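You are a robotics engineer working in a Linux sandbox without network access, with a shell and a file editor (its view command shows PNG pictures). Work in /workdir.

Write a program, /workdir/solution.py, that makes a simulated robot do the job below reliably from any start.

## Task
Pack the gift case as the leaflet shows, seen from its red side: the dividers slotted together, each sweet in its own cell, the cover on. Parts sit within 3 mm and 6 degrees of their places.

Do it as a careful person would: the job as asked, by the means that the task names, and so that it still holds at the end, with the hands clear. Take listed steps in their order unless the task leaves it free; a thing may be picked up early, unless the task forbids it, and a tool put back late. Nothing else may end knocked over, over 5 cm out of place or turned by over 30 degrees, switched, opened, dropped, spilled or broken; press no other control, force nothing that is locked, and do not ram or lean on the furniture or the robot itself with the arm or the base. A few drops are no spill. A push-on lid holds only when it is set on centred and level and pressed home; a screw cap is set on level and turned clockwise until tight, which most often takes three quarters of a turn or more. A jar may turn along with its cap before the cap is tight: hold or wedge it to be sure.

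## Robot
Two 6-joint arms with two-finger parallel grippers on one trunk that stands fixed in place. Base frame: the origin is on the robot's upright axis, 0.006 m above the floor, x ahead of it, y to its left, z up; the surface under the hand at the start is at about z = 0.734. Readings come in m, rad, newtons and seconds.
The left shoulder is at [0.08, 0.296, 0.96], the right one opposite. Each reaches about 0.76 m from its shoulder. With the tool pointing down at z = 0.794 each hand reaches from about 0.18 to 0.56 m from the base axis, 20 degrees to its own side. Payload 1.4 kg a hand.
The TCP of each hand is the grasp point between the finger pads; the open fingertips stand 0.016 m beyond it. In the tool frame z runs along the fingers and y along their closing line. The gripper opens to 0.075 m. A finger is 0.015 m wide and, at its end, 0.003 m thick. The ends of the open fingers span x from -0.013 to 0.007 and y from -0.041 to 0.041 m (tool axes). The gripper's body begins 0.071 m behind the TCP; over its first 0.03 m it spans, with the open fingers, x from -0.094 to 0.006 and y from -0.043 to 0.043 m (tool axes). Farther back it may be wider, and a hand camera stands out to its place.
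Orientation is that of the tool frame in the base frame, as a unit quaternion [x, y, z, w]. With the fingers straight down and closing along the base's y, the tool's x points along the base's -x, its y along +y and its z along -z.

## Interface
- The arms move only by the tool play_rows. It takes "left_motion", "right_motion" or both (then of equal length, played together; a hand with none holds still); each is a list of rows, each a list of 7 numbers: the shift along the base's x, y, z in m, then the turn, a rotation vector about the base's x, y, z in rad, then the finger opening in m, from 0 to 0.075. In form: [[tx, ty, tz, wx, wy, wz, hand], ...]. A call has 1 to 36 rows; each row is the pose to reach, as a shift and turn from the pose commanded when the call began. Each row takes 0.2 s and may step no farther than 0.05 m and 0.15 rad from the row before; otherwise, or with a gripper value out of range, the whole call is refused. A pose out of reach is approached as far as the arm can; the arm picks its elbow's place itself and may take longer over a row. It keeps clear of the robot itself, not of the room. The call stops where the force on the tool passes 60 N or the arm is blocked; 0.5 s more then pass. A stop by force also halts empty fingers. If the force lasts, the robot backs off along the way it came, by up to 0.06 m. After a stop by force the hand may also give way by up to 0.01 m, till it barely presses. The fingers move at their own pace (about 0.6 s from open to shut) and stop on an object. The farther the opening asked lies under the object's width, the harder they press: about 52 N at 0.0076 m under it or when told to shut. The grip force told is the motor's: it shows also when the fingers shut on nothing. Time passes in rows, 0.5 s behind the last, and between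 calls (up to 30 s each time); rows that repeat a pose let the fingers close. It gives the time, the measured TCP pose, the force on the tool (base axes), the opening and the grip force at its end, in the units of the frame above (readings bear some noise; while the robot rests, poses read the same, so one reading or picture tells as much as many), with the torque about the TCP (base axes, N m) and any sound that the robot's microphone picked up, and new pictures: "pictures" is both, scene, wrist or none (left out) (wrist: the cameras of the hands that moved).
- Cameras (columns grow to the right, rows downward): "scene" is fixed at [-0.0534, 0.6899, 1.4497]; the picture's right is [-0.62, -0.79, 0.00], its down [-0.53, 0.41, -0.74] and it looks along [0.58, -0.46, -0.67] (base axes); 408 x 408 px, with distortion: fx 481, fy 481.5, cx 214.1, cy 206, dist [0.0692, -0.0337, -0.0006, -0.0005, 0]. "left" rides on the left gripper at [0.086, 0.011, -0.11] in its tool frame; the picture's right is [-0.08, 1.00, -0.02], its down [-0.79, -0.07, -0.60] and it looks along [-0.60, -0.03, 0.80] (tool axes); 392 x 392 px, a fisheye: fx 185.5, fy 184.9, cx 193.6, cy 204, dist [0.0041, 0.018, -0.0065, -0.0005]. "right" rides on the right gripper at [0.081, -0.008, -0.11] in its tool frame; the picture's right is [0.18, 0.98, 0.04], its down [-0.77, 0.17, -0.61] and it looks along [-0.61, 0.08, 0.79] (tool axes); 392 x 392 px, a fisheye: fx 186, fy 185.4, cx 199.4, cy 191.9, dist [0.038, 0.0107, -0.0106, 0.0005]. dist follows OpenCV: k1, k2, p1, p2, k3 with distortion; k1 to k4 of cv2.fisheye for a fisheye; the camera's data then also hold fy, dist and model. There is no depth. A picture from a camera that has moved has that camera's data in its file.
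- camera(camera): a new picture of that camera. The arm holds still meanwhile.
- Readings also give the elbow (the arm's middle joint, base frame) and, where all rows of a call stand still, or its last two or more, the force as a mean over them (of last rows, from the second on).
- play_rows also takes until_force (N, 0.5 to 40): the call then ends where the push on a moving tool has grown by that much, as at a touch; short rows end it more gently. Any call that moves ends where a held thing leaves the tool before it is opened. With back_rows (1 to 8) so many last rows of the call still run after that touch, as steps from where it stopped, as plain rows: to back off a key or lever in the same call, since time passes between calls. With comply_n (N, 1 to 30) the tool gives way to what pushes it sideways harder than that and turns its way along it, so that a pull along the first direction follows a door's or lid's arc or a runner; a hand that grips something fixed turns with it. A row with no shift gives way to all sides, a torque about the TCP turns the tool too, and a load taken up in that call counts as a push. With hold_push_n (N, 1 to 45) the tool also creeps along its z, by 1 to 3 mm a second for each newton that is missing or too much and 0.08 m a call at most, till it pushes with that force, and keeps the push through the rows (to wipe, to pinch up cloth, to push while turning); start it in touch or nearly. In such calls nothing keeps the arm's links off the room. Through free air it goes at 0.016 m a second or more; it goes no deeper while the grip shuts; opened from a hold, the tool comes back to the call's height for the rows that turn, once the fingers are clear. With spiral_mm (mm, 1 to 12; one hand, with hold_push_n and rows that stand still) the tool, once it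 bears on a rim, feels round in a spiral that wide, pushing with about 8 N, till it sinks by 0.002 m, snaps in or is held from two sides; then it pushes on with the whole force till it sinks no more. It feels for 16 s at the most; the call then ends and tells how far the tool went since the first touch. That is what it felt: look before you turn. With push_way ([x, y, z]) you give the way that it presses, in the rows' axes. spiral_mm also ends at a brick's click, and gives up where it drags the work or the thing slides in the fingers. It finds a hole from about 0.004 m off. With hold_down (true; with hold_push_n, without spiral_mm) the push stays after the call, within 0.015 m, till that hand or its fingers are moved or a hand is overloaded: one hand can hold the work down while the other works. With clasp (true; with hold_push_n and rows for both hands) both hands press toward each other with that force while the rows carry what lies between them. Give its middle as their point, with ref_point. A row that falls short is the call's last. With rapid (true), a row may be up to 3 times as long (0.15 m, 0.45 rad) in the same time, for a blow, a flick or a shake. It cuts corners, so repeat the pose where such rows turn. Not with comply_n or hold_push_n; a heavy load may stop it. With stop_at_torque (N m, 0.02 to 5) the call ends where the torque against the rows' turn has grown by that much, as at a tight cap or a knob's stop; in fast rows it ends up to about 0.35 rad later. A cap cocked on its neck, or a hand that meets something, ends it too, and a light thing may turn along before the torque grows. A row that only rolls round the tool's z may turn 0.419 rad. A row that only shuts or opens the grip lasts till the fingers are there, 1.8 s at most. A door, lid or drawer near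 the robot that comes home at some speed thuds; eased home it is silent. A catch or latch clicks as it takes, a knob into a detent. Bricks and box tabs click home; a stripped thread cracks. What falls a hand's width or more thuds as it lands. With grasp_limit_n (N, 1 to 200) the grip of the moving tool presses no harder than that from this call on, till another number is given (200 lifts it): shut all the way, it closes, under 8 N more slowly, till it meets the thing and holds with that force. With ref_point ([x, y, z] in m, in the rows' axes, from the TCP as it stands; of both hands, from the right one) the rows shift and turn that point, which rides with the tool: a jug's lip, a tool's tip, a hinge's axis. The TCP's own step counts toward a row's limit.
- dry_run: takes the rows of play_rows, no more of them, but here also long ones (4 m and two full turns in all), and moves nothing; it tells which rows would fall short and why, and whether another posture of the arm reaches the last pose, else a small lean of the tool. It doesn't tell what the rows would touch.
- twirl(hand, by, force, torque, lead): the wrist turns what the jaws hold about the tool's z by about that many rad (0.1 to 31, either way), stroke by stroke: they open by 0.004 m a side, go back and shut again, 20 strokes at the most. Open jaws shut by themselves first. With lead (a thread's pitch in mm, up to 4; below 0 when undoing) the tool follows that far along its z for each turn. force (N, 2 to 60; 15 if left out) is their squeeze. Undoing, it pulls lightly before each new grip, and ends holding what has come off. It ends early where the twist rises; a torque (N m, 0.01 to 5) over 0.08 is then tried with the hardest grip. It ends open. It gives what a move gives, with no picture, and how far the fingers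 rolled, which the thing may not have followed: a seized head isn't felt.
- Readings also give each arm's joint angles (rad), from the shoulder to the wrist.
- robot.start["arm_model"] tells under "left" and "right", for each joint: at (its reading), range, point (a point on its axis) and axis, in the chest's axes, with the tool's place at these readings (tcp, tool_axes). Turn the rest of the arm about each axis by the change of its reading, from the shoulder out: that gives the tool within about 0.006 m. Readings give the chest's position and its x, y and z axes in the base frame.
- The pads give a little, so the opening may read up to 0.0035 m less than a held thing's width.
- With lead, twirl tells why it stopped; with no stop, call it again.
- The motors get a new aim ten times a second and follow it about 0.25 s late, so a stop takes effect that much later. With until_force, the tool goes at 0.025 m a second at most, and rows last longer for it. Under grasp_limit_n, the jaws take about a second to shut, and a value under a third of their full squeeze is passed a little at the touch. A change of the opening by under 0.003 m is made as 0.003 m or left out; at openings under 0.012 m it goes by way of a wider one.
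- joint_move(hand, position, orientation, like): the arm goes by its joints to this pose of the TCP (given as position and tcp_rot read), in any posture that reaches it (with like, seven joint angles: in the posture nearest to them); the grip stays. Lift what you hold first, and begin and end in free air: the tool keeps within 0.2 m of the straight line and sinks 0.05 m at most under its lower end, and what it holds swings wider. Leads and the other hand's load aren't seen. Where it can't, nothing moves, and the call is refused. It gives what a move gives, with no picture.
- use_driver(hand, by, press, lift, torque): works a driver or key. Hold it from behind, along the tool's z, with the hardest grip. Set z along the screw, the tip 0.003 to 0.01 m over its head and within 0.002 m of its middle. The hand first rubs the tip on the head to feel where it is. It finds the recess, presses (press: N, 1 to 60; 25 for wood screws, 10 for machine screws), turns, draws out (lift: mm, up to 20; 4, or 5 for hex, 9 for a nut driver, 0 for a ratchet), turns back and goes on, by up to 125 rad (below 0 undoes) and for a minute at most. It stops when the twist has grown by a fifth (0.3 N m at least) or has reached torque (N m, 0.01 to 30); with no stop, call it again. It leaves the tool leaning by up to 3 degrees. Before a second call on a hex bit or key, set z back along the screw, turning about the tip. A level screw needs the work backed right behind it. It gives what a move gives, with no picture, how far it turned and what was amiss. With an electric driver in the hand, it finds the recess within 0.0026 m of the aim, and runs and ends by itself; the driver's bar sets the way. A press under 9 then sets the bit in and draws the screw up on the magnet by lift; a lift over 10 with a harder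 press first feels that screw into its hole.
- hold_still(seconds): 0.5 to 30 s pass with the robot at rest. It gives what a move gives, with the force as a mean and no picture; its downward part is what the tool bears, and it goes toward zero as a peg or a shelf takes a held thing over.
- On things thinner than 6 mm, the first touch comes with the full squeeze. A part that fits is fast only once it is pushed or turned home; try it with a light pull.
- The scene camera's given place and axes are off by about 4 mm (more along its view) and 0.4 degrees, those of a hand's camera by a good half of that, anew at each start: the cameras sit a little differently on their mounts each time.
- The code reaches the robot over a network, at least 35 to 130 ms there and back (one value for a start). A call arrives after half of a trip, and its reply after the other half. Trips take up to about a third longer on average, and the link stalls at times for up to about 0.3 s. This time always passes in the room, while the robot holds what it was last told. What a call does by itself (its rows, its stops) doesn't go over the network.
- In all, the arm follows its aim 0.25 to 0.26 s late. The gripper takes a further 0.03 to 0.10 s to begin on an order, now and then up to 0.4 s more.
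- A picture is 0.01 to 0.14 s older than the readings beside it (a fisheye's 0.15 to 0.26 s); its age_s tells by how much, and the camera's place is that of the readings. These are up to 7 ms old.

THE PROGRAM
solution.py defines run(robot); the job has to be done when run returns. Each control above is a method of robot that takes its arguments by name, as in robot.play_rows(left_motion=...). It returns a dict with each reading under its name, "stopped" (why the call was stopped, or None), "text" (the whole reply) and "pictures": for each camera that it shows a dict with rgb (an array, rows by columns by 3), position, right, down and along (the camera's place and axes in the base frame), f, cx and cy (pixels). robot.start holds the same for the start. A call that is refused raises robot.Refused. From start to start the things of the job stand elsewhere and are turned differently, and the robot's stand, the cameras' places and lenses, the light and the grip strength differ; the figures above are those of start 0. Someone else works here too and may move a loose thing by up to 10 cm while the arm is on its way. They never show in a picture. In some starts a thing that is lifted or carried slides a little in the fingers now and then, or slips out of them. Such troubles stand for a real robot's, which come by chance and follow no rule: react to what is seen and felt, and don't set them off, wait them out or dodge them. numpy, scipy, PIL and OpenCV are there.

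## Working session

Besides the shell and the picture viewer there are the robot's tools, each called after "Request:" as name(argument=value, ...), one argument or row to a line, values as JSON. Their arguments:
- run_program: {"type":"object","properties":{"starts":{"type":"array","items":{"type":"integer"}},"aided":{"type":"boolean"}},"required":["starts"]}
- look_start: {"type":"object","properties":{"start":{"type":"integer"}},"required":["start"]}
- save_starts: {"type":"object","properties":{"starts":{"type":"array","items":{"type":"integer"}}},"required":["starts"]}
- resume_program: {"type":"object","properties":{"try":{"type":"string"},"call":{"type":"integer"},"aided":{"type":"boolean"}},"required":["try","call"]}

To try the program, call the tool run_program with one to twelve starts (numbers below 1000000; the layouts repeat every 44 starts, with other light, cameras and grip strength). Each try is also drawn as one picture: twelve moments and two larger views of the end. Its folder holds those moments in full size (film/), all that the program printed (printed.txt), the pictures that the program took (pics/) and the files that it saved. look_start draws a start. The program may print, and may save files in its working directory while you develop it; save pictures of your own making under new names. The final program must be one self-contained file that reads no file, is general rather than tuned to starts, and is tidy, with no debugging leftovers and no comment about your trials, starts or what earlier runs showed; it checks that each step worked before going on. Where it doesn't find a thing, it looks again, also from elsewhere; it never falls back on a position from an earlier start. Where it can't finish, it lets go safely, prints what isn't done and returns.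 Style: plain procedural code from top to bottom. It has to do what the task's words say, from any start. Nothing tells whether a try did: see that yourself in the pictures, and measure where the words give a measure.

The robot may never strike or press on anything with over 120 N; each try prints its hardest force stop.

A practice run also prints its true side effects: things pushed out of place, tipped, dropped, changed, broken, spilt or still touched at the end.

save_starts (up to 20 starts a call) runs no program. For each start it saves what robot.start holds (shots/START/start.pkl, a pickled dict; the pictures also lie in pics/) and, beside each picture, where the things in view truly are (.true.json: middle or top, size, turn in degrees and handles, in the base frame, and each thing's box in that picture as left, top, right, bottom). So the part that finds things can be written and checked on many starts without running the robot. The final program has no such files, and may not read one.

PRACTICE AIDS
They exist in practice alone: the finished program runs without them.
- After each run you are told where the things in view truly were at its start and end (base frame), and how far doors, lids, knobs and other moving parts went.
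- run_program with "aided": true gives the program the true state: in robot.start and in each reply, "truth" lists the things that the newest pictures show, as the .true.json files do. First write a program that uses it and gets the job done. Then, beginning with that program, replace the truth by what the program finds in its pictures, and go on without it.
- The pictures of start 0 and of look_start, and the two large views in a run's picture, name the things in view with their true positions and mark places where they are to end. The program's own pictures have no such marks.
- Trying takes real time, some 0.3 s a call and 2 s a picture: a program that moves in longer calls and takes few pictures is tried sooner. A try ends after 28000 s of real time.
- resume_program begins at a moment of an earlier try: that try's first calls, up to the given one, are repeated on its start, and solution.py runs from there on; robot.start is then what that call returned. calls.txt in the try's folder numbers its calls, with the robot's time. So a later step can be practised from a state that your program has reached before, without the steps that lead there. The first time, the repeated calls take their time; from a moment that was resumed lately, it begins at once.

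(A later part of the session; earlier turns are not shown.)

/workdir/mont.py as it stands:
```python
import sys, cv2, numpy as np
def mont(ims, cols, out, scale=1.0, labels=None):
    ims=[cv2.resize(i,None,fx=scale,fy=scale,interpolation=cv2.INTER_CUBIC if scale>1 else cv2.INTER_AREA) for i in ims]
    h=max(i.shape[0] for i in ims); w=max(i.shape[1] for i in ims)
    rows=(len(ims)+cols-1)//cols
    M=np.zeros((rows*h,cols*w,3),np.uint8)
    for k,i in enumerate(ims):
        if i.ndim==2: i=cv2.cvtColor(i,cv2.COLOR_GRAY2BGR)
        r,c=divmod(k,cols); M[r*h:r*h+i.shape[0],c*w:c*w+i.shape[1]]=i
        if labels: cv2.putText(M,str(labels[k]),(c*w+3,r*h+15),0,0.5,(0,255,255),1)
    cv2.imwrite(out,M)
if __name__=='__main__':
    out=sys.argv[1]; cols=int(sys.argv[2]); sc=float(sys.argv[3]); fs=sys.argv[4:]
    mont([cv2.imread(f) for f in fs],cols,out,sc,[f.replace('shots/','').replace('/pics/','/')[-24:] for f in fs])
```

```bash
cd /workdir && cat show.py | head -60; cat src/20_models.py
```

```text
"show.py RUN cols scale [crop] calls...: overlays"
import sys,pickle,glob,cv2,numpy as np
from mont import mont
from vis0 import draw
def load(run):
    run=sorted(glob.glob(f'/workdir/runs/{run}'))[-1]; L=pickle.load(open(run+'/log.pkl','rb'))
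    F=sorted([f for f in glob.glob(run+'/pics/*.png') if '/000_' not in f and 'scene' not in f],key=lambda f:int(f.split('/')[-1].split('_')[0]))
    for l,f in zip(L,F): l['file']=f
    return L
def pict(l): return dict(l['view'],rgb=cv2.imread(l['file'])[...,::-1].copy())
if __name__=='__main__':
    L=load(sys.argv[1]); cols=int(sys.argv[2]); sc=float(sys.argv[3]); a=sys.argv[4:]; raw='raw' in a; full='full' in a; a=[x for x in a if x not in('raw','full')]
    sel=[l for l in L if any((int(x.split('-')[0])<=l['call']<=int(x.split('-')[-1])) for x in a)]; ims=[]
    for l in sel:
        F=[] if raw else l['fits']
        im=draw(pict(l),[np.concatenate([f[1][~f[2]] for f in F]),np.concatenate([f[1][f[2]] for f in F])] if F else [],sc)
        ims.append(im if full else im[:int(250*sc),int(30*sc):int(362*sc)])
    mont(ims,cols,'v/a.png',1,[f"{l['call']} {l['who']}" for l in sel])
# ---------------------------------------------------------------- shapes of the parts (mm, at size 1)

TABLE, WOOD, LINING, RED, GREEN, GOLD, RACK, FINGER, ANYTHING, OTHER = range(10)
BEEHIVE, PUNCH, JAM, RUM, MARZIPAN, BISCUIT, SEAL, BAND, CUP, CLUTTER = range(10, 20)

# Looks of each material against the table (see looks_of): on level faces, on upright faces, and how much they vary.
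MATERIALS = np.array([[[0.04, -0.06, -0.3], [0.04, -0.06, -0.3], [0.08, 0.14, 0.9]],
                      [[0.18, -0.28, 0.05], [0.26, -0.5, -0.65], [0.1, 0.22, 0.3]],
                      [[0.05, -0.08, 0.0], [0.05, -0.08, 0.0], [0.07, 0.11, 0.3]],
                      [[1.0, -0.2, -0.9], [1.1, -0.3, -1.4], [0.45, 0.35, 0.3]],
                      [[-0.6, -0.28, -0.7], [-0.6, -0.45, -1.5], [0.4, 0.35, 0.3]],
                      [[0.2, -1.0, -0.1], [0.3, -1.5, -1.1], [0.15, 0.6, 0.3]],
                      [[0.27, -0.4, -0.2], [0.35, -0.6, -0.9], [0.16, 0.35, 0.3]],
                      [[0.0, 0.0, -1.0], [0.0, 0.0, -1.0], [0.3, 0.3, 0.3]],
                      [[0.08, -0.15, 0.0], [0.08, -0.15, 0.0], [0.22, 0.3, 0.7]],
                      [[0.0, 0.0, 0.0], [0.0, 0.0, 0.0], [9, 9, 9]],
                      [[0.37, -0.85, -0.4], [0.37, -0.85, -0.4], [0.27, 1.0, 0.35]],
                      [[0.53, 0.27, 0.1], [0.53, 0.27, 0.1], [0.42, 0.5, 0.45]],
                      [[1.6, 0.3, -0.95], [1.6, 0.3, -0.95], [0.6, 0.5, 0.35]],
                      [[0.37, -0.4, -1.3], [0.37, -0.4, -1.3], [0.32, 0.75, 0.3]],
                      [[-0.22, -0.55, -0.1], [-0.22, -0.55, -0.1], [0.25, 0.7, 0.45]],
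                      [[0.08, -0.12, 0.3], [0.08, -0.12, 0.3], [0.2, 0.2, 0.3]],
                      [[0.17, -1.2, -0.65], [0.17, -1.2, -0.65], [0.1, 0.6, 0.3]],
                      [[0.13, -0.6, -0.2], [0.13, -0.6, -0.2], [0.12, 0.5, 0.5]],
                      [[0.2, -0.3, -0.5], [0.2, -0.3, -0.5], [1.1, 1.1, 1.1]],
                      [[0.0, -0.3, -0.5], [0.0, -0.3, -0.5], [1.1, 1.1, 1.1]]])

CASE_INNER, CASE_OUTER, CASE_FLOOR, CASE_STEP, CASE_TOP = 82.9, 92.0, 5.8, 18.3, 27.1
CELL = 56.2
DIVIDER_LENGTH = {GREEN: 169.5, GOLD: 164.0, OTHER: 176.0}
DIVIDER_HEIGHT, DIVIDER_THICKNESS, NOTCH = 20.2, 3.0, 4.0
DIVIDER_SEATS = [(GREEN, shift(CELL / 2, 0, CASE_FLOOR) @ spin("z", np.pi / 2)),
                 (GREEN, shift(-CELL / 2, 0, CASE_FLOOR) @ spin("z", np.pi / 2)),
                 (GOLD, shift(0, CELL / 2, CASE_FLOOR)), (GOLD, shift(0, -CELL / 2, CASE_FLOOR))]
TRAY_FLOOR, SWEET_RADIUS, SWEET_HEIGHT = 4.0, 17.9, 30.0
COVER_PLATE, COVER_TOP, KNOB, COVER_SEAT = 27.3, 47.3, 13.0, 19.2
RACK_SIZE, RACK_SLOTS, RACK_SEAT = (112.5, 201.0, 12.0), (-45.2, -15.1, 15.1, 45.2), 6.0
FINGERTIP = 16 * MM


def box(x, y, z):
    return np.array([[a, b, c] for a in x for b in y for c in z], float)


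def lathe(profile, sides=16):
    """Corners of the round solid with this profile of radii and heights."""
    angles = np.arange(sides) * 2 * np.pi / sides
    return np.array([[r * np.cos(a), r * np.sin(a), z] for r, z in profile for a in angles])


def make_model(solids, spacing=4.0, around=TABLE):
    """Bounding planes and edge points of convex solids, each given as its corners and its material."""
    planes, points, tangents = [], [], []
    for corners, material in solids:
        sides = np.unique(ConvexHull(corners).equations.round(5), axis=0)
        planes.append(sides * [1, 1, 1, MM])
        touches = (np.abs(corners @ sides[:, :3].T + sides[:, 3]) < 0.01).astype(int)
        for i, j in zip(*np.nonzero(np.triu(touches @ touches.T >= 2, 1))):
            edge = corners[j] - corners[i]
            count = int(np.linalg.norm(edge) / spacing) + 1 if material not in (ANYTHING, OTHER, CLUTTER) else 0
            points.append(corners[i] + (np.arange(count)[:, None] + 0.5) / max(count, 1) * edge)
            tangents.append(np.tile(unit(edge), (count, 1)))
    most = max(map(len, planes))
    points, first = np.unique(np.concatenate(points).round(3), axis=0, return_index=True)
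    return {"planes": np.array([np.resize(p, (most, 4)) for p in planes]),
            "materials": np.array([material for _, material in solids]), "around": around,
            "points": points * MM, "tangents": np.concatenate(tangents)[first]}


def placed(solids, T):
    """The solids moved by a pose whose shift is in mm."""
    return [(carry(T, corners), material) for corners, material in solids]


def mitred_walls(profile, materials):
    wall = np.array([[-r, s * r, z] for r, z in profile for s in (1, -1)], float)
    return [(carry(spin("z", k * np.pi / 2), wall), material) for k, material in enumerate(materials)]


def case_solids():
    """The case and the corner blocks that hold it: the origin is on the table, x points away from the red side."""
    rim = [(CASE_INNER, 3), (CASE_INNER, CASE_TOP), (86.6, CASE_TOP), (88, 25.1), (88, 3)]
    step = [(r, z) for r in (88, CASE_OUTER) for z in (CASE_FLOOR, CASE_STEP)]
    foot = [(r, z) for r in (88, CASE_OUTER) for z in (0, CASE_FLOOR)]
    solids = mitred_walls(rim, [WOOD] * 4) + mitred_walls(step, [RED] + [WOOD] * 3) + mitred_walls(foot, [WOOD] * 4)
    solids.append((box((-CASE_INNER, CASE_INNER), (-CASE_INNER, CASE_INNER), (0, CASE_FLOOR)), LINING))
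    block = [(box((64, 106), (92, 106), (0, 10)), OTHER), (box((92, 106), (64, 106), (0, 10)), OTHER)]
    return solids + [solid for k in range(4) for solid in placed(block, spin("z", k * np.pi / 2))]


def divider_solids(material):
    """A divider along x, its origin in the middle of its lower edge; green is notched above, gold below."""
    end, half, thick = DIVIDER_LENGTH[material] / 2, DIVIDER_HEIGHT / 2, (-DIVIDER_THICKNESS / 2, DIVIDER_THICKNESS / 2)
    whole, notched = ((0, half), (half, 2 * half)) if material == GREEN else ((half, 2 * half), (0, half))
    near, far = (CELL - NOTCH) / 2, (CELL + NOTCH) / 2
    pieces = [box(x, thick, notched) for x in ((-end, -far), (-near, near), (far, end))]
    return [(corners, material) for corners in pieces + [box((-end, end), thick, whole)]]


def slot_pose(slot):
    return shift(RACK_SLOTS[slot], 0, RACK_SEAT) @ spin("z", np.pi / 2)


def rack_solids():
    x, y, z = RACK_SIZE
    return [(box((-x / 2, x / 2), (-y / 2, y / 2), (0, z)), RACK)]


def sweet_solids(kind):
    """The part of a sweet that tells its kind, and its cup or base."""
    arc = np.radians([-25, 0, 20, 40, 60, 80])
    parts = {BEEHIVE: [([(17.8, 0.8), (17.5, 5.9), (15.6, 12.9), (11.8, 20.9), (7, 26.9), (3.5, 30)], BEEHIVE)],
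             PUNCH: [([(15.6, 10), (15.6, 22.4), (14.1, 23.9)], PUNCH), ([(14.8, 0), (16.8, 11)], CUP)],
             JAM: [([(9.15, 15), (9.15, 21.5)], JAM), ([(17.05, 10.2), (17.05, 13)], JAM),
                   ([(16.2, 0), (17, 3), (17, 18.45), (15.95, 21.45)], CUP)],
             RUM: [(zip(13.6 * np.cos(arc), 14.8 + 14.3 * np.sin(arc)), RUM), ([(15, 0), (17.05, 13.8)], CUP)],
             MARZIPAN: [(zip(16.3 * np.cos(arc), 14.5 + 15.4 * np.sin(arc)), MARZIPAN), ([(15, 0), (17.9, 11.3)], CUP)]}[kind]
    return [(lathe(profile), material) for profile, material in parts]


def cover_solids():
    """All that shows of the clear cover is the gold seal on its knob, and from outside the gold band round its top."""
    band = [(r, z) for r in (91.5, 92.1) for z in (COVER_PLATE - 6, COVER_PLATE + 0.05)]
    body, seal = box((-91.5, 91.5), (-91.5, 91.5), (0, COVER_PLATE)), lathe([(KNOB, COVER_TOP - 0.5), (KNOB, COVER_TOP)], 24)
    return mitred_walls(band, [BAND] * 4) + [(body, ANYTHING), (seal, SEAL)]


def fingertip_solids(opening):
    """The ends of both fingers in tool axes; the opening is in mm."""
    tip = np.r_[box((6, -4.4), (0, 2.65), [15]), box((6, -30), (0, 7.5), [-12])] + [0, opening / 2, 0]
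    return [(tip * [1, s, 1], FINGER) for s in (1, -1)] + [(box((-40, 7), (-50, 50), (-14, -11.5)), OTHER)]


def hand_solids(opening):
    """Corners of the fingers and the gripper's body in tool axes (m)."""
    tip = [[6, 0, 16], [6, 3, 16], [-7, 0, 16], [-7, 3, 16]]
    waist = [[6, 1.5, -15], [6, 8, -15], [-36, 1.5, -15], [-36, 8, -15]]
    root = [[6, 4, -69], [6, 24, -49], [6, 24, -69], [-60, 3, -39], [-60, 18, -39], [-60, 4, -69], [-60, 24, -69]]
    finger = [np.array(tip + waist), np.array(waist + root), box((-95, -60), (4, 24), (-69, -48))]
    solids = [(part * MM + [0, opening / 2, 0]) * [1, s, 1] for part in finger for s in (1, -1)]
    return solids + [box((-95, 6), (-50, 50), (-90, -63)) * MM, box((-75, -14), (-33, 33), (-190, -90)) * MM]
```

```bash
cd /workdir && cat src/30_edges.py src/40_estimate.py
```

```text
# ---------------------------------------------------------------- fitting shapes to the edges in a picture

def prepare(picture, mount=None, opening=0.075):
    """Adds hue, brightness and a mask of the pixels that neither the lens rim nor the hand takes up."""
    view = dict(picture, image=picture["rgb"].astype(np.float32))
    height, width = view["image"].shape[:2]
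    hidden = np.zeros((height, width), np.uint8)
    hidden[[0, -1]] = hidden[:, [0, -1]] = 1
    if mount is not None:
        v, u = np.mgrid[:height, :width]
        hidden[np.hypot(u - view["cx"], v - view["cy"]) > LENS_RIM * view["f"]] = 1
        for corners in hand_solids(opening):
            paint(hidden, view, carry(inverse(mount), corners))
    view["free"] = (cv2.dilate(hidden, cv2.getStructuringElement(cv2.MORPH_ELLIPSE, (7, 7))) == 0).astype(np.float32)
    looks = looks_of(cv2.GaussianBlur(view["image"], (0, 0), 0.7))
    plain = looks[(view["free"] > 0) & (looks[..., 2] > 3.7) & (looks[..., 2] < 5.45) & (np.abs(looks[..., :2]).max(2) < 0.45)]
    grey = np.median(plain, 0) if len(plain) else np.array([0, 0, 4.8])
    for reach in (0.12, 0.07, 0.05):
        near = plain[np.linalg.norm((plain - grey)[:, :2], axis=1) < reach]
        grey = np.median(near, 0) if len(near) else grey
    view["looks"], view["grey"] = (looks - grey).astype(np.float32), grey
    return view


def looks_of(colour):
    """Colours as log(red / green), log(blue / green) and log brightness."""
    return np.log(np.maximum(colour, 0) + 8) @ np.array([[1, 0, 1 / 3], [-1, -1, 1 / 3], [0, 1, 1 / 3]], np.float32)


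LENS_RIM = 1.14


def paint(mask, view, corners):
    """Fills the outline of a convex solid, given by its corners in the camera's axes."""
    share = np.linspace(0, 0.5, 4)[:, None, None, None]
    points = (corners[:, None] * (1 - share) + corners[None] * share).reshape(-1, 3)
    outline = cv2.convexHull(project(view, points).astype(np.float32))
    cv2.fillConvexPoly(mask, outline.round().astype(np.int32), 1)


def cast(model, origin, directions):
    """For each ray: how far along it the model is hit, and on what (twice the material, plus 1 if upright)."""
    planes = model["planes"]
    depth = -(planes[..., :3] @ origin + planes[..., 3])
    slope = (directions @ planes[..., :3].reshape(-1, 3).T).reshape(len(directions), *depth.shape) + 1e-15
    t = depth / slope
    entering = np.where(slope < 0, t, -np.inf)
    enter, leave = entering.max(2), np.where(slope > 0, t, np.inf).min(2)
    enter = np.where((enter < leave) & (enter > 0), enter, np.inf)
    ray, which = np.arange(len(directions)), enter.argmin(1)
    hit = np.isfinite(enter[ray, which])
    upright = planes[which, entering[ray, which].argmax(1), 2] < 0.5
    return enter[ray, which], np.where(hit, 2 * model["materials"][which] + upright, 2 * model["around"])


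def visible_edges(view, model, T, apart=1.5):
    """The edge points of a model, at pose T in the camera's axes, that show, with the looks of their two sides."""
    eye = inverse(T)[:3, 3]
    X, tangents = model["points"], model["tangents"]
    keep = sample(view["free"], project(view, carry(T, X))) > 0.99
    keep[keep] = cast(model, eye, X[keep] - eye)[0] > 0.9995
    X, tangents = X[keep], tangents[keep]
    sight = X - eye
    pixel = unit(np.cross(sight, tangents)) * np.linalg.norm(sight, axis=1, keepdims=True) / view["f"]
    faces = np.array([cast(model, eye, sight + k * pixel)[1] for k in (-apart, -0.05, 0.05, apart)])
    same = (np.diff(MATERIALS[np.divmod(faces, 2)], axis=0) == 0).all(2)
    uv = project(view, carry(T, X))
    along = unit(project(view, carry(T, X + 0.1 * MM * tangents)) - uv)
    normal = along[:, ::-1] * [-1, 1]
    normal *= np.sign(((project(view, carry(T, X + pixel)) - uv) * normal).sum(1, keepdims=True))
    thin = (faces[1:3] // 2 == BAND).any(0) & (faces[[0, 3]] // 2 != BAND).all(0)
    edges = {"points": X, "normal": normal, "thin": thin, "alone": thin | same[0] & same[2], "sides": faces[[0, 3]].T}
    return chosen(edges, ~same[1] & (faces // 2 != OTHER).all(0))


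def chosen(edges, keep):
    return {key: value[keep] for key, value in edges.items()}


def profiles(image, uv, normal, offsets):
    along = normal[:, None, ::-1] * [-1, 1]
    line = uv[:, None] + offsets[:, None] * normal[:, None]
    return sum(sample(image, line + k * along, cv2.INTER_CUBIC) for k in (-1.5, -0.5, 0.5, 1.5)) / 4


def edge_candidates(view, edges, T, reach, most):
    """The colour steps (for thin edges, yellow lines) along each normal: their offsets in pixels and how well they suit."""
    uv, normal = project(view, carry(T, edges["points"])), edges["normal"]
    offsets = np.arange(-reach - 2, reach + 2.1, 0.5)
    colour = profiles(view["image"], uv, normal, offsets)
    step = np.linalg.norm(colour[:, 4:-2] - colour[:, 2:-4] + (colour[:, 5:-1] - colour[:, 1:-5]) / 2, axis=2) / 2
    seen, thin = looks_of(colour) - view["grey"], edges["thin"][:, None]
    step = np.where(thin, (seen[:, :-6, 1] + seen[:, 6:, 1]) / 2 - seen[:, 3:-3, 1], step)
    a, b, c = step[:, :-2], step[:, 1:-1], step[:, 2:]
    place = offsets[4:-4] + 0.5 * np.clip(0.5 * (a - c) / np.minimum(a - 2 * b + c, -1e-9), -1, 1)
    strength = np.where((b >= a) & (b > c) & (b > 0), b, 0) / np.where(thin, 0.04, 2 + 0.07 * colour[:, 4:-4].mean(2))
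    before, after = seen[:, 1:-7], seen[:, 7:-1]
    looks, spread = MATERIALS[np.divmod(edges["sides"], 2)], MATERIALS[edges["sides"] // 2, 2]
    change = (looks[:, 1] - looks[:, 0])[:, None]
    weight = change / np.array([0.1, 0.15, 0.3]) ** 2 * (spread.sum(1) < 1.1)[:, None]
    rise = ((after - before) * weight).sum(2) / ((change * weight).sum(2) + 0.5)
    odd = sum((((side - looks[:, None, k]) / spread[:, None, k])[..., :2] ** 2).sum(2)
              for k, side in enumerate((before, after)))
    free = sample(view["free"], uv[:, None] + place[..., None] * normal[:, None])
    merit = strength ** 2 / (1 + strength ** 2) * np.clip((thin | ~weight.any(2)) + rise / 0.5, 0, 1) / (1 + (odd / 6) ** 2) * free
    best = np.argsort(-merit, axis=1)[:, :most]
    return np.take_along_axis(place, best, 1), np.take_along_axis(merit, best, 1)


def edge_slopes(view, edges, T):
    """How far each edge moves along its normal, in pixels, per shift and turn of the model."""
    P = carry(T, edges["points"])
    uv = project(view, P)
    slope = np.stack([((project(view, P + 1e-5 * T[:3, k]) - uv) * edges["normal"]).sum(1) for k in range(3)], 1) / 1e-5
    return np.c_[slope, np.cross(edges["points"], slope)]


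def settle(x, J, place, merit, stiffness, prior, widths):
    """Draws each of many trial motions x toward the edge candidates near it; gives them with their scores."""
    outer = (J[:, :, None] * J[:, None, :]).reshape(len(J), -1)
    place, merit = place.astype(np.float32), merit.astype(np.float32)
    for width in widths:
        miss = place - (x @ J.T).astype(np.float32)[:, :, None]
        near = merit * np.exp(-0.5 * (miss / width) ** 2)
        total = near.sum(2)
        gain = EDGE_WEIGHT / (total + 0.3) / (0.5 * width) ** 2
        information = ((gain * total) @ outer).reshape(len(x), len(prior), len(prior))
        pull = (gain * (near * miss).sum(2)) @ J + (prior - x) @ stiffness
        x = x + np.linalg.solve(information + stiffness, pull[..., None])[..., 0]
    score = 4 * EDGE_WEIGHT * near.max(2).sum(1) - 0.5 * (((x - prior) @ stiffness) * (x - prior)).sum(1)
    return x, score, information, near.max(2)


EDGE_WEIGHT = 0.1


def leeway(shift_by, turn_by, about=(0, 0, 0)):
    """The weight for a pose that may be off by so much shift, and so much turn about the given point."""
    A = np.eye(6)
    A[:3, 3:] = np.cross(np.eye(3), about).T
    A /= np.r_[np.ones(3) * shift_by, np.ones(3) * turn_by][:, None]
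    return A.T @ A


def fit_pose(view, model, expected, stiffness):
    """The model's pose in the camera's axes, how well it is fixed, and the share of its edges that were found."""
    random, T, reach = np.random.default_rng(0), expected, None
    for stage in range(4):
        edges = visible_edges(view, model, T)
        count = len(edges["points"])
        edges = chosen(edges, edges["alone"] if stage == 3 else random.permutation(count)[:200])
        if len(edges["points"]) < 8:
            return {"pose": T, "information": np.zeros((6, 6)), "share": 0.0}
        J, prior = edge_slopes(view, edges, T), to_six(inverse(T) @ expected)
        if stage == 0:
            reach = np.clip(np.ceil(2.5 * np.sqrt((J * np.linalg.solve(stiffness, J.T).T).sum(1).mean())), 6, 36)
        else:
            reach = (0, 10, 7, 2)[stage]
        place, merit = edge_candidates(view, edges, T, reach, 4 if stage < 3 else 2)
        x, hops = np.zeros((1, 6)), ((reach / 2, 4), (4, 3), (2.5,), ())[stage]
        for hop in hops:
            root = np.linalg.cholesky(np.linalg.inv(stiffness + 6 * J.T @ J / len(J) / hop ** 2))
            x = np.r_[x, x[random.integers(len(x), size=60)] + random.normal(size=(60, 6)) @ root.T]
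            x, score, _, _ = settle(x, J, place, merit, stiffness, prior, np.geomspace(max(hop / 2.5, 1), 0.8, 6))
            x = x[np.argsort(-score)[:3]]
        x, _, information, near = settle(x[:1], J, place, merit, stiffness, prior, [0.8] * 3 + [0.6] * 3)
        T = T @ from_six(x[0])
    return {"pose": T, "information": information[0], "share": np.mean(near[0] > 0.2), "edges": edges, "near": near[0]}


def shows_colour(view, model, T):
    """Any clutter may pass for the outline of a sweet, so the colour of its kind has to show within it too."""
    looks = sample(view["looks"], project(view, carry(T, lathe([(5, z) for z in range(12, 25, 2)]) * MM))) * [2, 1, 1]
    hue, brightness = np.split(MATERIALS[model["materials"][0], 0] * [2, 1, 1], [2])
    return (np.percentile(looks[:, :2] @ unit(hue), 85) > min(0.6 * np.linalg.norm(hue), 0.9)
            and np.percentile(looks[:, 2], 25) < brightness[0] + 0.7)


def depth_doubt(model, T):
    """The outline of a sweet is soft, so its apparent size tells little of how far away it is."""
    sight = np.r_[inverse(T)[:3, 3] - model["points"].mean(0), 0, 0, 0] * 0.025 * (model["around"] == CLUTTER)
    return np.outer(sight, sight)


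# ---------------------------------------------------------------- one Kalman filter for the arms' errors and the things' places

# Each arm has 18 entries: the misplacement of its base, its joints' offsets, and their passing play and flex.
# Each thing has 4: x, y, height over the table and heading. "item" is the sweet or cover that is being worked on.
HANDS = ("left", "right")
SLOT = {"left": 0, "right": 18, "size": 36, "table": 37, "case": 38, "rack": 42, "item": 46}
BACKLASH = np.array([0.125, 0, 0, 0, 0.05, 0]) * DEG
SLACK = np.array([0.08, 0.08, 0.12, 0.2, 0.12, 0.12]) * DEG
WORKPLACE = shift(0.5, 0, 0.734)


def begin(robot):
    """The record of all that is known about the robot and the job."""
    start = robot.start
    arm_spread = np.r_[np.array([7, 7, 5]) * MM, np.array([0.4, 0.5, 0.3, 0.4, 0.5, 0.5, 2, 1.5, 3]) * DEG, SLACK]
    job = {"robot": robot, "state": np.zeros(50), "doubt": np.diag(np.r_[arm_spread, arm_spread, 0.05, 0.01, np.zeros(12)] ** 2)}
    job["state"][[SLOT["size"], SLOT["table"]]] = 1, WORKPLACE[2, 3]
    for hand in HANDS:
        links, tool = arm_links(start, hand), read_pose(start, hand)
        job[hand] = {"links": links, "aim": tool, "synced": True, "joints": joints_for(links, tool)[0],
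                     "opening": 0.075, "width": start[hand + "_grip_width"], "holding": False, "load": [],
                     "mount": inverse(tool) @ camera_pose(start["pictures"][hand])}
    return job


def read_pose(reply, hand):
    return pose(Rotation.from_quat(reply[hand + "_tcp_rot"]).as_matrix(), reply[hand + "_position"])


def note_readings(job, reply):
    """Takes in new readings; the farther an arm has moved, the less is known of its play and flex."""
    for hand in HANDS:
        arm, k = job[hand], SLOT[hand] + 12 + np.arange(6)
        joints = joints_for(arm["links"], read_pose(reply, hand))[0]
        moved = joints - arm["joints"]
        arm.update(joints=joints, width=reply[hand + "_grip_width"], squeeze=reply[hand + "_gripper_force"])
        kept = np.exp(-np.linalg.norm(moved) / 0.8 - np.abs(moved) / (0.3 * DEG) * (BACKLASH > 0))
        play = np.clip(job["state"][k] - moved, np.minimum(-BACKLASH, kept * job["state"][k]), np.maximum(BACKLASH, kept * job["state"][k]))
        job["state"][k] = np.where(BACKLASH > 0, play, kept * job["state"][k])
        job["doubt"][k] *= kept[:, None]
        job["doubt"][:, k] *= kept
        job["doubt"][k, k] += (1 - kept ** 2) * SLACK ** 2


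def suppose(job, thing, place, spread):
    """Forgets where a thing was, and starts anew from a rough place."""
    k = SLOT[thing] + np.arange(4)
    job["state"][k] = place
    job["doubt"][k] = job["doubt"][:, k] = 0
    job["doubt"][k, k] = np.square(spread)


def place_of(job, thing):
    return job["state"][SLOT[thing]:SLOT[thing] + 4].copy()


def mm(job):
    """The length in m of one mm of the shapes."""
    return job["state"][SLOT["size"]] * MM


def thing_pose(job, thing, state=None):
    state = job["state"] if state is None else state
    x, y, z, yaw = state.T[SLOT[thing]:SLOT[thing] + 4]
    return shift(x, y, z + state.T[SLOT["table"]]) @ spin("z", yaw)


def on(job, thing, T):
    """A pose given in a thing's own axes and mm, in the base frame."""
    return thing_pose(job, thing) @ pose(T[..., :3, :3], T[..., :3, 3] * mm(job))


def within(job, thing, T):
    """A pose given in the base frame, in a thing's own axes and mm."""
    T = inverse(thing_pose(job, thing)) @ T
    return pose(T[:3, :3], T[:3, 3] / mm(job))


def arm_errors(state, hand):
    own = state[..., SLOT[hand]:SLOT[hand] + 18]
    return WORKPLACE @ from_six(own) @ inverse(WORKPLACE), own[..., 6:12] + own[..., 12:]


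def tool_pose(job, hand, joints=None, state=None):
    """Where the tool truly is at these joint readings."""
    base, offsets = arm_errors(job["state"] if state is None else state, hand)
    return base @ tool_at(job[hand]["links"], (job[hand]["joints"] if joints is None else joints) + offsets)


def joints_at(job, hand, T):
    """The joint readings at which the tool truly has this pose, and the room left there."""
    links = job[hand]["links"]
    base, offsets = arm_errors(job["state"], hand)
    q, room = joints_for(links, inverse(base) @ T)
    q = q - offsets
    return q, np.minimum(room, 0.2 * np.minimum(q - links["low"], links["high"] - q).min(-1))


def eye_pose(job, view, state=None):
    return tool_pose(job, view["hand"], view["joints"], state) @ job[view["hand"]]["mount"]


def pixels(job, view, points):
    return project(view, carry(inverse(eye_pose(job, view)), points))


def locate(job, view, thing, model, least=0.35):
    """Fits a thing's model to the newest view and, if it is found there, corrects the estimates."""
    states = job["state"] + 1e-5 * np.eye(len(job["state"]) + 1, len(job["state"]), -1)
    seen = inverse(eye_pose(job, view, states)) @ thing_pose(job, thing, states)
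    seen[:, :3, 3] /= states[:, [SLOT["size"]]]
    H = to_six(inverse(seen[0]) @ seen[1:]).T / 1e-5
    doubt = H @ job["doubt"] @ H.T + depth_doubt(model, seen[0])
    stiffness, loose = (np.linalg.inv(doubt + np.linalg.inv(leeway(a * MM, b * DEG))) for a, b in ((0.25, 0.1), (1.2, 0.3)))
    fit = fit_pose(view, model, seen[0], loose)
    DEBUG(job, view, fit, seen[0], thing)
    found = bool(fit["share"] >= least and (model["around"] != CLUTTER or shows_colour(view, model, fit["pose"])))
    if found:
        gain, left = job["doubt"] @ H.T @ stiffness, np.linalg.inv(stiffness + fit["information"])
        learnt = np.linalg.inv(stiffness) - left
        job["state"] += gain @ left @ (loose + fit["information"]) @ to_six(inverse(seen[0]) @ fit["pose"])
        job["doubt"] -= gain @ (learnt + learnt.T) / 2 @ gain.T
    return found
```

```bash
cd /workdir && python3 show.py 055_start29 3 1.4 full 574 577 629 636 667 669 && cp v/a.png v/b.png && python3 show.py 055_start29 3 1.4 full raw 574 577 629 636 667 669
```

```text
(no output)
```

View /workdir/v/b.png

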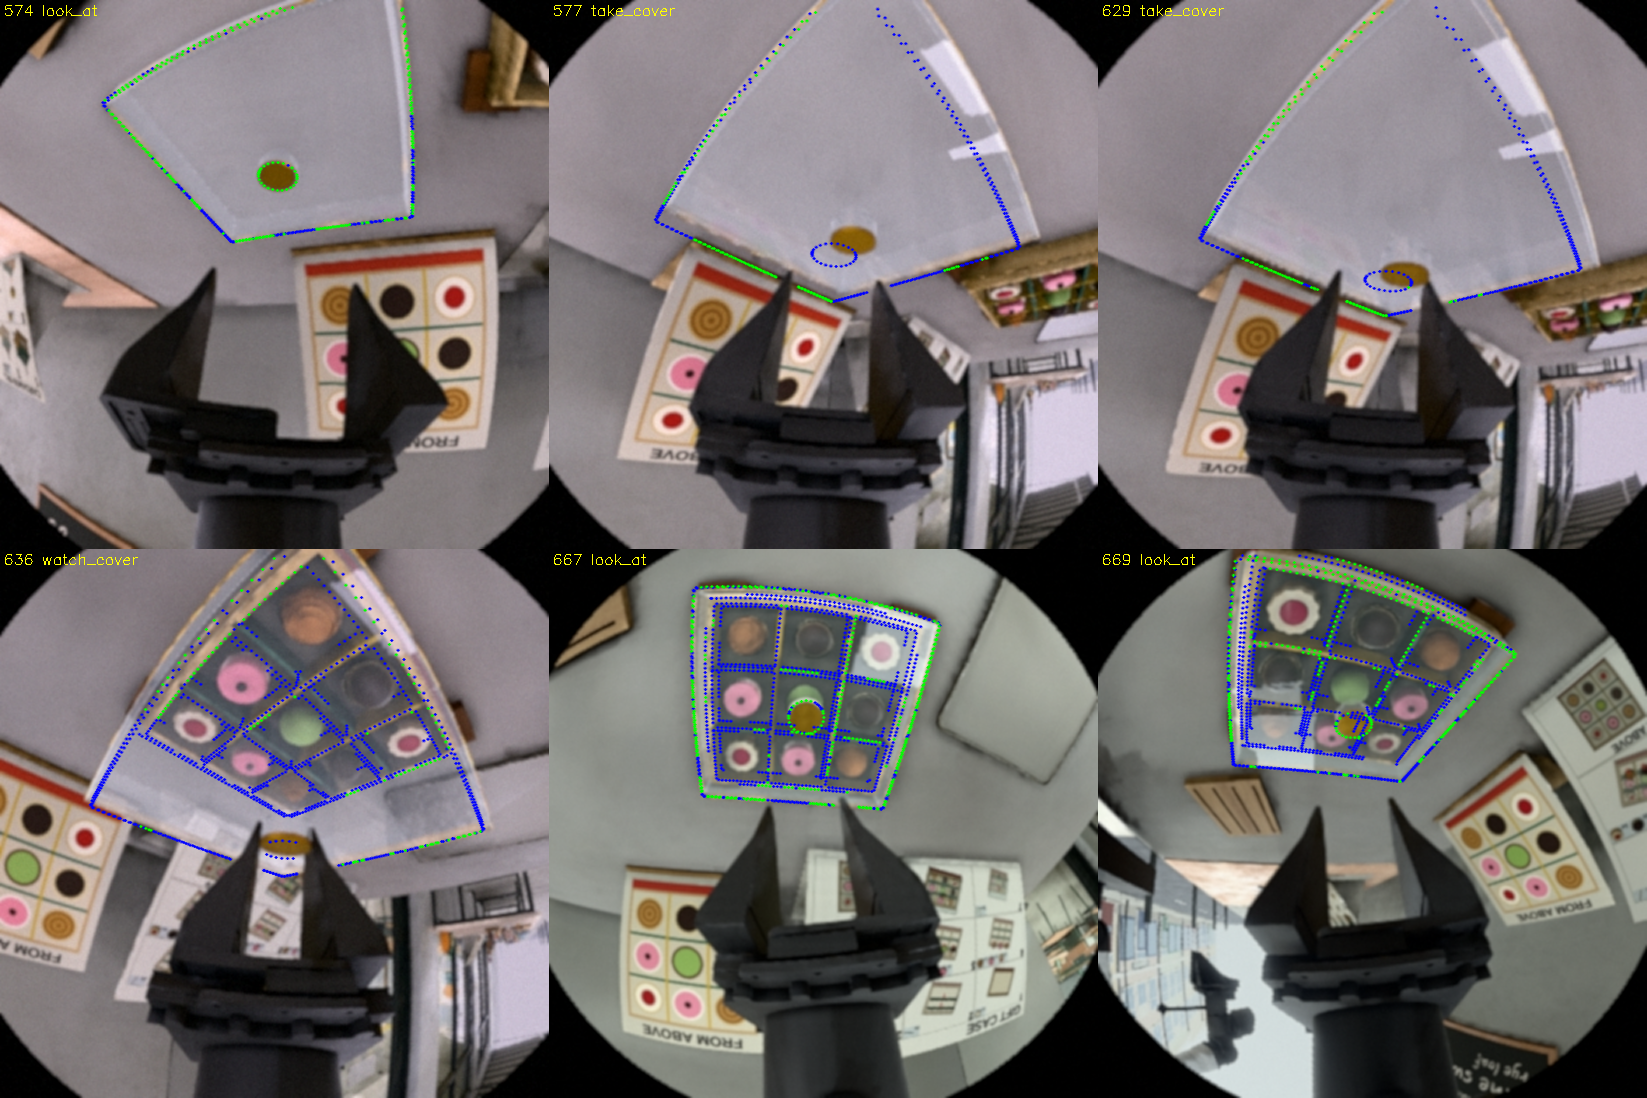

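View /workdir/v/a.png

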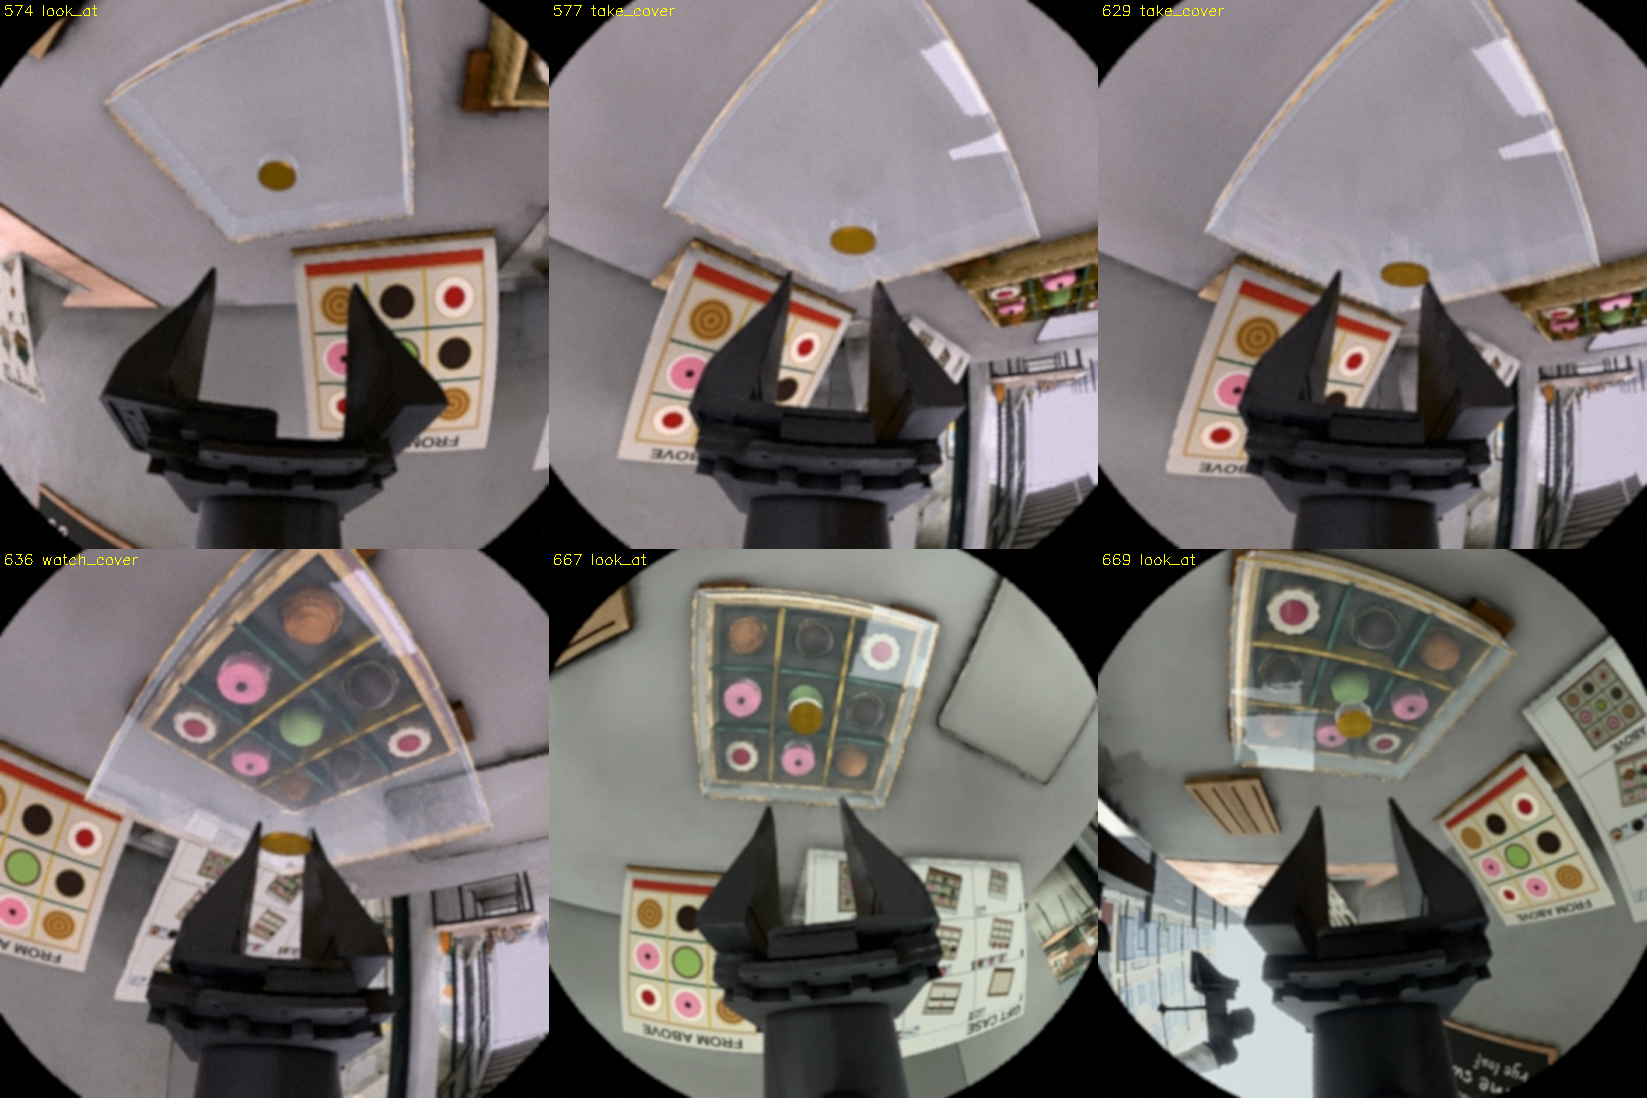

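```bash
cd /workdir && python3 show.py 055_start29 3 1.8 572 580 588 && cp v/a.png v/b.png && python3 show.py 055_start35 3 1.8 632 634 637 661 663 675; python3 - <<'E'
import cv2,numpy as np
a=cv2.imread('/workdir/v/b.png');b=cv2.imread('/workdir/v/a.png')
cv2.imwrite('/workdir/v/a.png',np.vstack([a,b]))
E
cat src/60_search.py; grep -n "doubt" src/[6-9]*.py
```

```text
# ---------------------------------------------------------------- finding things by their colours

def resemblance(looks, look, spread):
    return 1 / (1 + ((((looks - look) / spread) ** 2).sum(-1) / 4) ** 3)


def likeness(looks, trait):
    """Near 1 where the looks have this trait, or are those of this material, and near 0 elsewhere."""
    warm = np.clip((looks[..., 0] - looks[..., 1] - 0.2) / 0.25, 0, 1)
    if trait in ("warm", "plain"):
        return warm if trait == "warm" else 1 - warm
    if trait == "red":
        return np.clip((looks[..., 0] + 0.3 * np.minimum(looks[..., 1], 0) - 0.25) / 0.3, 0, 1)
    if trait == "green":
        return np.clip((-looks[..., 0] - 0.05) / 0.25, 0, 1)
    if trait == "yellow":
        return np.clip(-looks[..., 1] / 0.3, -0.3, 1)
    if trait == SEAL:
        return np.clip((-looks[..., 1] - 0.5) / 0.4, 0, 1) * resemblance(looks[..., :1], 0.1 - 0.08 * looks[..., 1:2], 0.1)
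    if trait == RUM:
        reddish = np.interp(looks[..., 0] + 0.2 * looks[..., 1], [0.09, 0.2, 0.6, 0.85], [0, 1, 1, 0])
        return reddish * np.interp(looks[..., 2], [-1.05, -0.7], [1, 0])
    narrowing = [0.4, 0.4, 1] if trait in (BEEHIVE, PUNCH, MARZIPAN) else 1
    return resemblance(looks, MATERIALS[trait, 0], MATERIALS[trait, 2] * narrowing)


def pattern_of(thing, x, y):
    """How a thing looks from above (mm): a height, and the areas where a trait counts for or against it."""
    r, square = np.hypot(x, y), np.maximum(abs(x), abs(y))
    if thing == "case":
        return 18, [("warm", 1, abs(square - 88) < 6), ("warm", -0.7, square < 68), ("warm", -0.7, abs(square - 115) < 6)]
    if thing == "rack":
        out = np.maximum(abs(x) - RACK_SIZE[0] / 2, abs(y) - RACK_SIZE[1] / 2)
        return 12, [("warm", 0.5, out < 0), ("plain", -0.5, out < -15), ("plain", 0.5, abs(out - 14) < 8)]
    if thing == "cover":
        return COVER_TOP, [(SEAL, 1, r < 9), ("warm", -1, abs(r - 24) < 5), ("warm", -2, abs(r - 50) < 15)]
    if thing == "band":
        return COVER_PLATE - 1, [("yellow", 3, abs(square - 92) < 4), ("yellow", -3, abs(abs(square - 92) - 7) < 3)]
    if thing == JAM:
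        return 25, [("red", 0.6, r < 7), (BISCUIT, 0.5, abs(r - 13.5) < 2), ("red", -2, abs(r - 17) < 4)]
    inner = 11 if thing == RUM else 13.5
    return 25 if thing == PUNCH else 20, [(thing, 1, r < inner), (thing, -1.5, abs(r - inner - 10) < 3)]


def search(job, views, thing, centre=(0.48, 0), reach=(0.36, 0.66), most=1, floor=0.0):
    """The likeliest places of a thing within reach of a point, as rows of score, x, y and heading."""
    pixel, half, yaws = {"case": (4, 47, range(-45, 45, 5)), "rack": (4, 37, range(-90, 90, 4)),
                         "band": (2, 72, range(-45, 45, 2))}.get(thing, (2, 33, [0]))
    u, v = np.mgrid[-half:half + 1, -half:half + 1] * pixel
    height, areas = pattern_of(thing, u, v)
    counts = (np.ones(2) * reach / mm(job) / pixel).astype(int) + half
    x, y = np.mgrid[-counts[0]:counts[0] + 1, -counts[1]:counts[1] + 1] * pixel * mm(job) + np.reshape(centre[:2], (2, 1, 1))
    points = np.stack([x, y, np.full(x.shape, job["state"][SLOT["table"]] + floor + height * mm(job))], -1)
    maps, total = {trait: 0 for trait, _, _ in areas}, 1e-12
    for view in views:
        uv, steep = pixels(job, view, points), unit(eye_pose(job, view)[:3, 3] - points)[..., 2]
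        weight, looks = sample(view["free"], uv) * (steep > 0.3) * steep ** 12, sample(view["looks"], uv)
        maps, total = {trait: maps[trait] + weight * likeness(looks, trait) for trait in maps}, total + weight
    scores, shapes = [], np.outer(np.exp(1j * np.radians(yaws)), (0.9, 0.96, 1.02, 1.08) if thing == "case" else 1).ravel()
    for shape in shapes:
        areas = pattern_of(thing, ((u + 1j * v) / shape).real, ((u + 1j * v) / shape).imag)[1]
        scores.append(sum(cv2.filter2D(maps[trait] / total, -1, worth * area / area.sum()) for trait, worth, area in areas))
    score, places = np.full(x.shape, -1.0), []
    score[half:-half, half:-half] = np.max(scores, 0)[half:-half, half:-half]
    score[np.min([np.linalg.norm((points - job[hand]["links"]["root"])[..., :2], axis=2) for hand in HANDS], 0) > 0.78] = -1
    if thing in SYMBOLS:
        walls_and_blocks = abs(abs(carry(inverse(thing_pose(job, "case")), points)[..., :2]).max(2) / mm(job) - 100) < 26
        score[walls_and_blocks] = -1
    for _ in range(most):
        i, j = np.unravel_index(score.argmax(), score.shape)
        places.append([score[i, j], x[i, j], y[i, j], np.angle(shapes[np.argmax([s[i, j] for s in scores])])])
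        score[np.hypot(x - x[i, j], y - y[i, j]) < 0.0005 * pixel * half] = -1
    return np.array(places)


# Looks of the packing card's symbols against their background: of the least red part and of the reddest part.
SYMBOLS = {BEEHIVE: [[0.25, -0.58, -0.55], [0.32, -0.62, -0.68]], PUNCH: [[0.36, 0.22, -0.1], [0.46, 0.29, -0.25]],
           JAM: [[0.08, 0.04, 0.05], [0.95, -0.2, -1.0]], RUM: [[0.16, -0.12, -1.45], [0.26, -0.12, -1.55]],
           MARZIPAN: [[-0.25, -0.47, -0.33], [-0.21, -0.45, -0.36]]}


def read_grid(view, middle, axes):
    """How well each kind suits each cell, for grids over this strip with these level and upward axes."""
    cells = (np.arange(-1, 2) + 1j * (np.arange(3)[:, None] + 0.72))[..., None] / 3
    spots = cells + np.r_[(0.12 + 0.12j) * 1j ** np.arange(4), 0.0175 * np.sqrt(np.arange(1, 26)) * np.exp(2.4j * np.arange(25))]
    points = middle + np.einsum("rcsk,nkj->nrcsj", np.stack([spots.real, spots.imag], -1), axes)
    uv = project(view, points @ camera_pose(view)[:3, :3])
    around, inside = np.split(sample(view["looks"], uv), [4], 3)
    paper = np.median(around, (1, 2, 3), keepdims=True)
    inside = np.take_along_axis(inside - paper, np.argsort(inside[..., :1], 3), 3)
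    parts = np.stack([inside[..., 1:9, :].mean(3), inside[..., -5:, :].mean(3)], 3).clip([-0.35, -0.85, -1.7], [1, 0.33, 1])
    fits = [resemblance(parts, looks, [0.06, 0.22, 0.17] + 0.2 * np.linalg.norm(looks, axis=1)[:, None]) for looks in SYMBOLS.values()]
    return np.prod(fits, -1) * resemblance(around, paper, [0.1, 0.25, 0.25]).mean(-1) * sample(view["free"], uv).mean(-1) ** 2


def read_card(view):
    """The kinds on the packing card, by rows from its red side and from left to right; None if they can't be told.

    Each long red patch is tried as the level strip at the foot of the grid, with the card leaning back by any angle.
    """
    count, labels = cv2.connectedComponents(((likeness(view["looks"], "red") > 0.6) * view["free"]).astype(np.uint8))
    random, best, order = np.random.default_rng(0), 0.4, None
    for label in range(1, count):
        sights = rays(view, np.argwhere(labels == label)[:, ::-1]) @ camera_pose(view)[:3, :3].T
        if len(sights) < 60 or sights[:, 2].max() > -0.1:
            continue
        strip = sights / -sights[:, 2:]
        along = np.linalg.svd(strip - strip.mean(0), full_matrices=False)[2][0]
        along *= np.sign(np.cross(along, strip.mean(0))[2])
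        ends = np.percentile((strip - strip.mean(0)) @ along, [0.5, 99.5])
        guesses = np.c_[-np.linspace(0, 1.5, 16)[:, None] * along, np.full((16, 2), 0.97)]
        for spread in (0.08, 0.04, 0.02):
            guesses = random.normal(random.choice(guesses, 500), spread * np.array([1, 1, 1, 0.5, 0.5]))
            tilts = turn(guesses[:, :3])
            axes = np.stack([tilts @ along, tilts[..., 2]], 1) * (ends[1] - ends[0]) * guesses[:, 3:, None]
            fits = read_grid(view, strip.mean(0) + ends.mean() * along, axes)
            ranks = np.argsort(-fits.max(0).sum((1, 2)))
            guesses, fits = guesses[ranks[:5]], fits[:, ranks[0]]
        second, first = np.sort(fits, 0)[-2:]
        sureness = first.mean() * ((first - second) / (first + 0.1)).min()
        if sureness > best and len(np.unique(fits.argmax(0))) == len(SYMBOLS):
            best, order = sureness, np.array(list(SYMBOLS))[fits.argmax(0)]
    DEBUG(None, "card", best, None if order is None else order.ravel())
    return order


src/65_survey.py:77:    before, views = {key: job[key].copy() for key in ("state", "doubt")}, []
src/80_sweets.py:87:    floor, doubt = (CASE_FLOOR, 0) if in_case(job, sweet["point"]) else (TRAY_FLOOR, 1 * MM)
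src/80_sweets.py:88:    suppose(job, "item", [*sweet["point"][:2], floor * mm(job), 0], [4 * MM, 4 * MM, doubt, 0])
```

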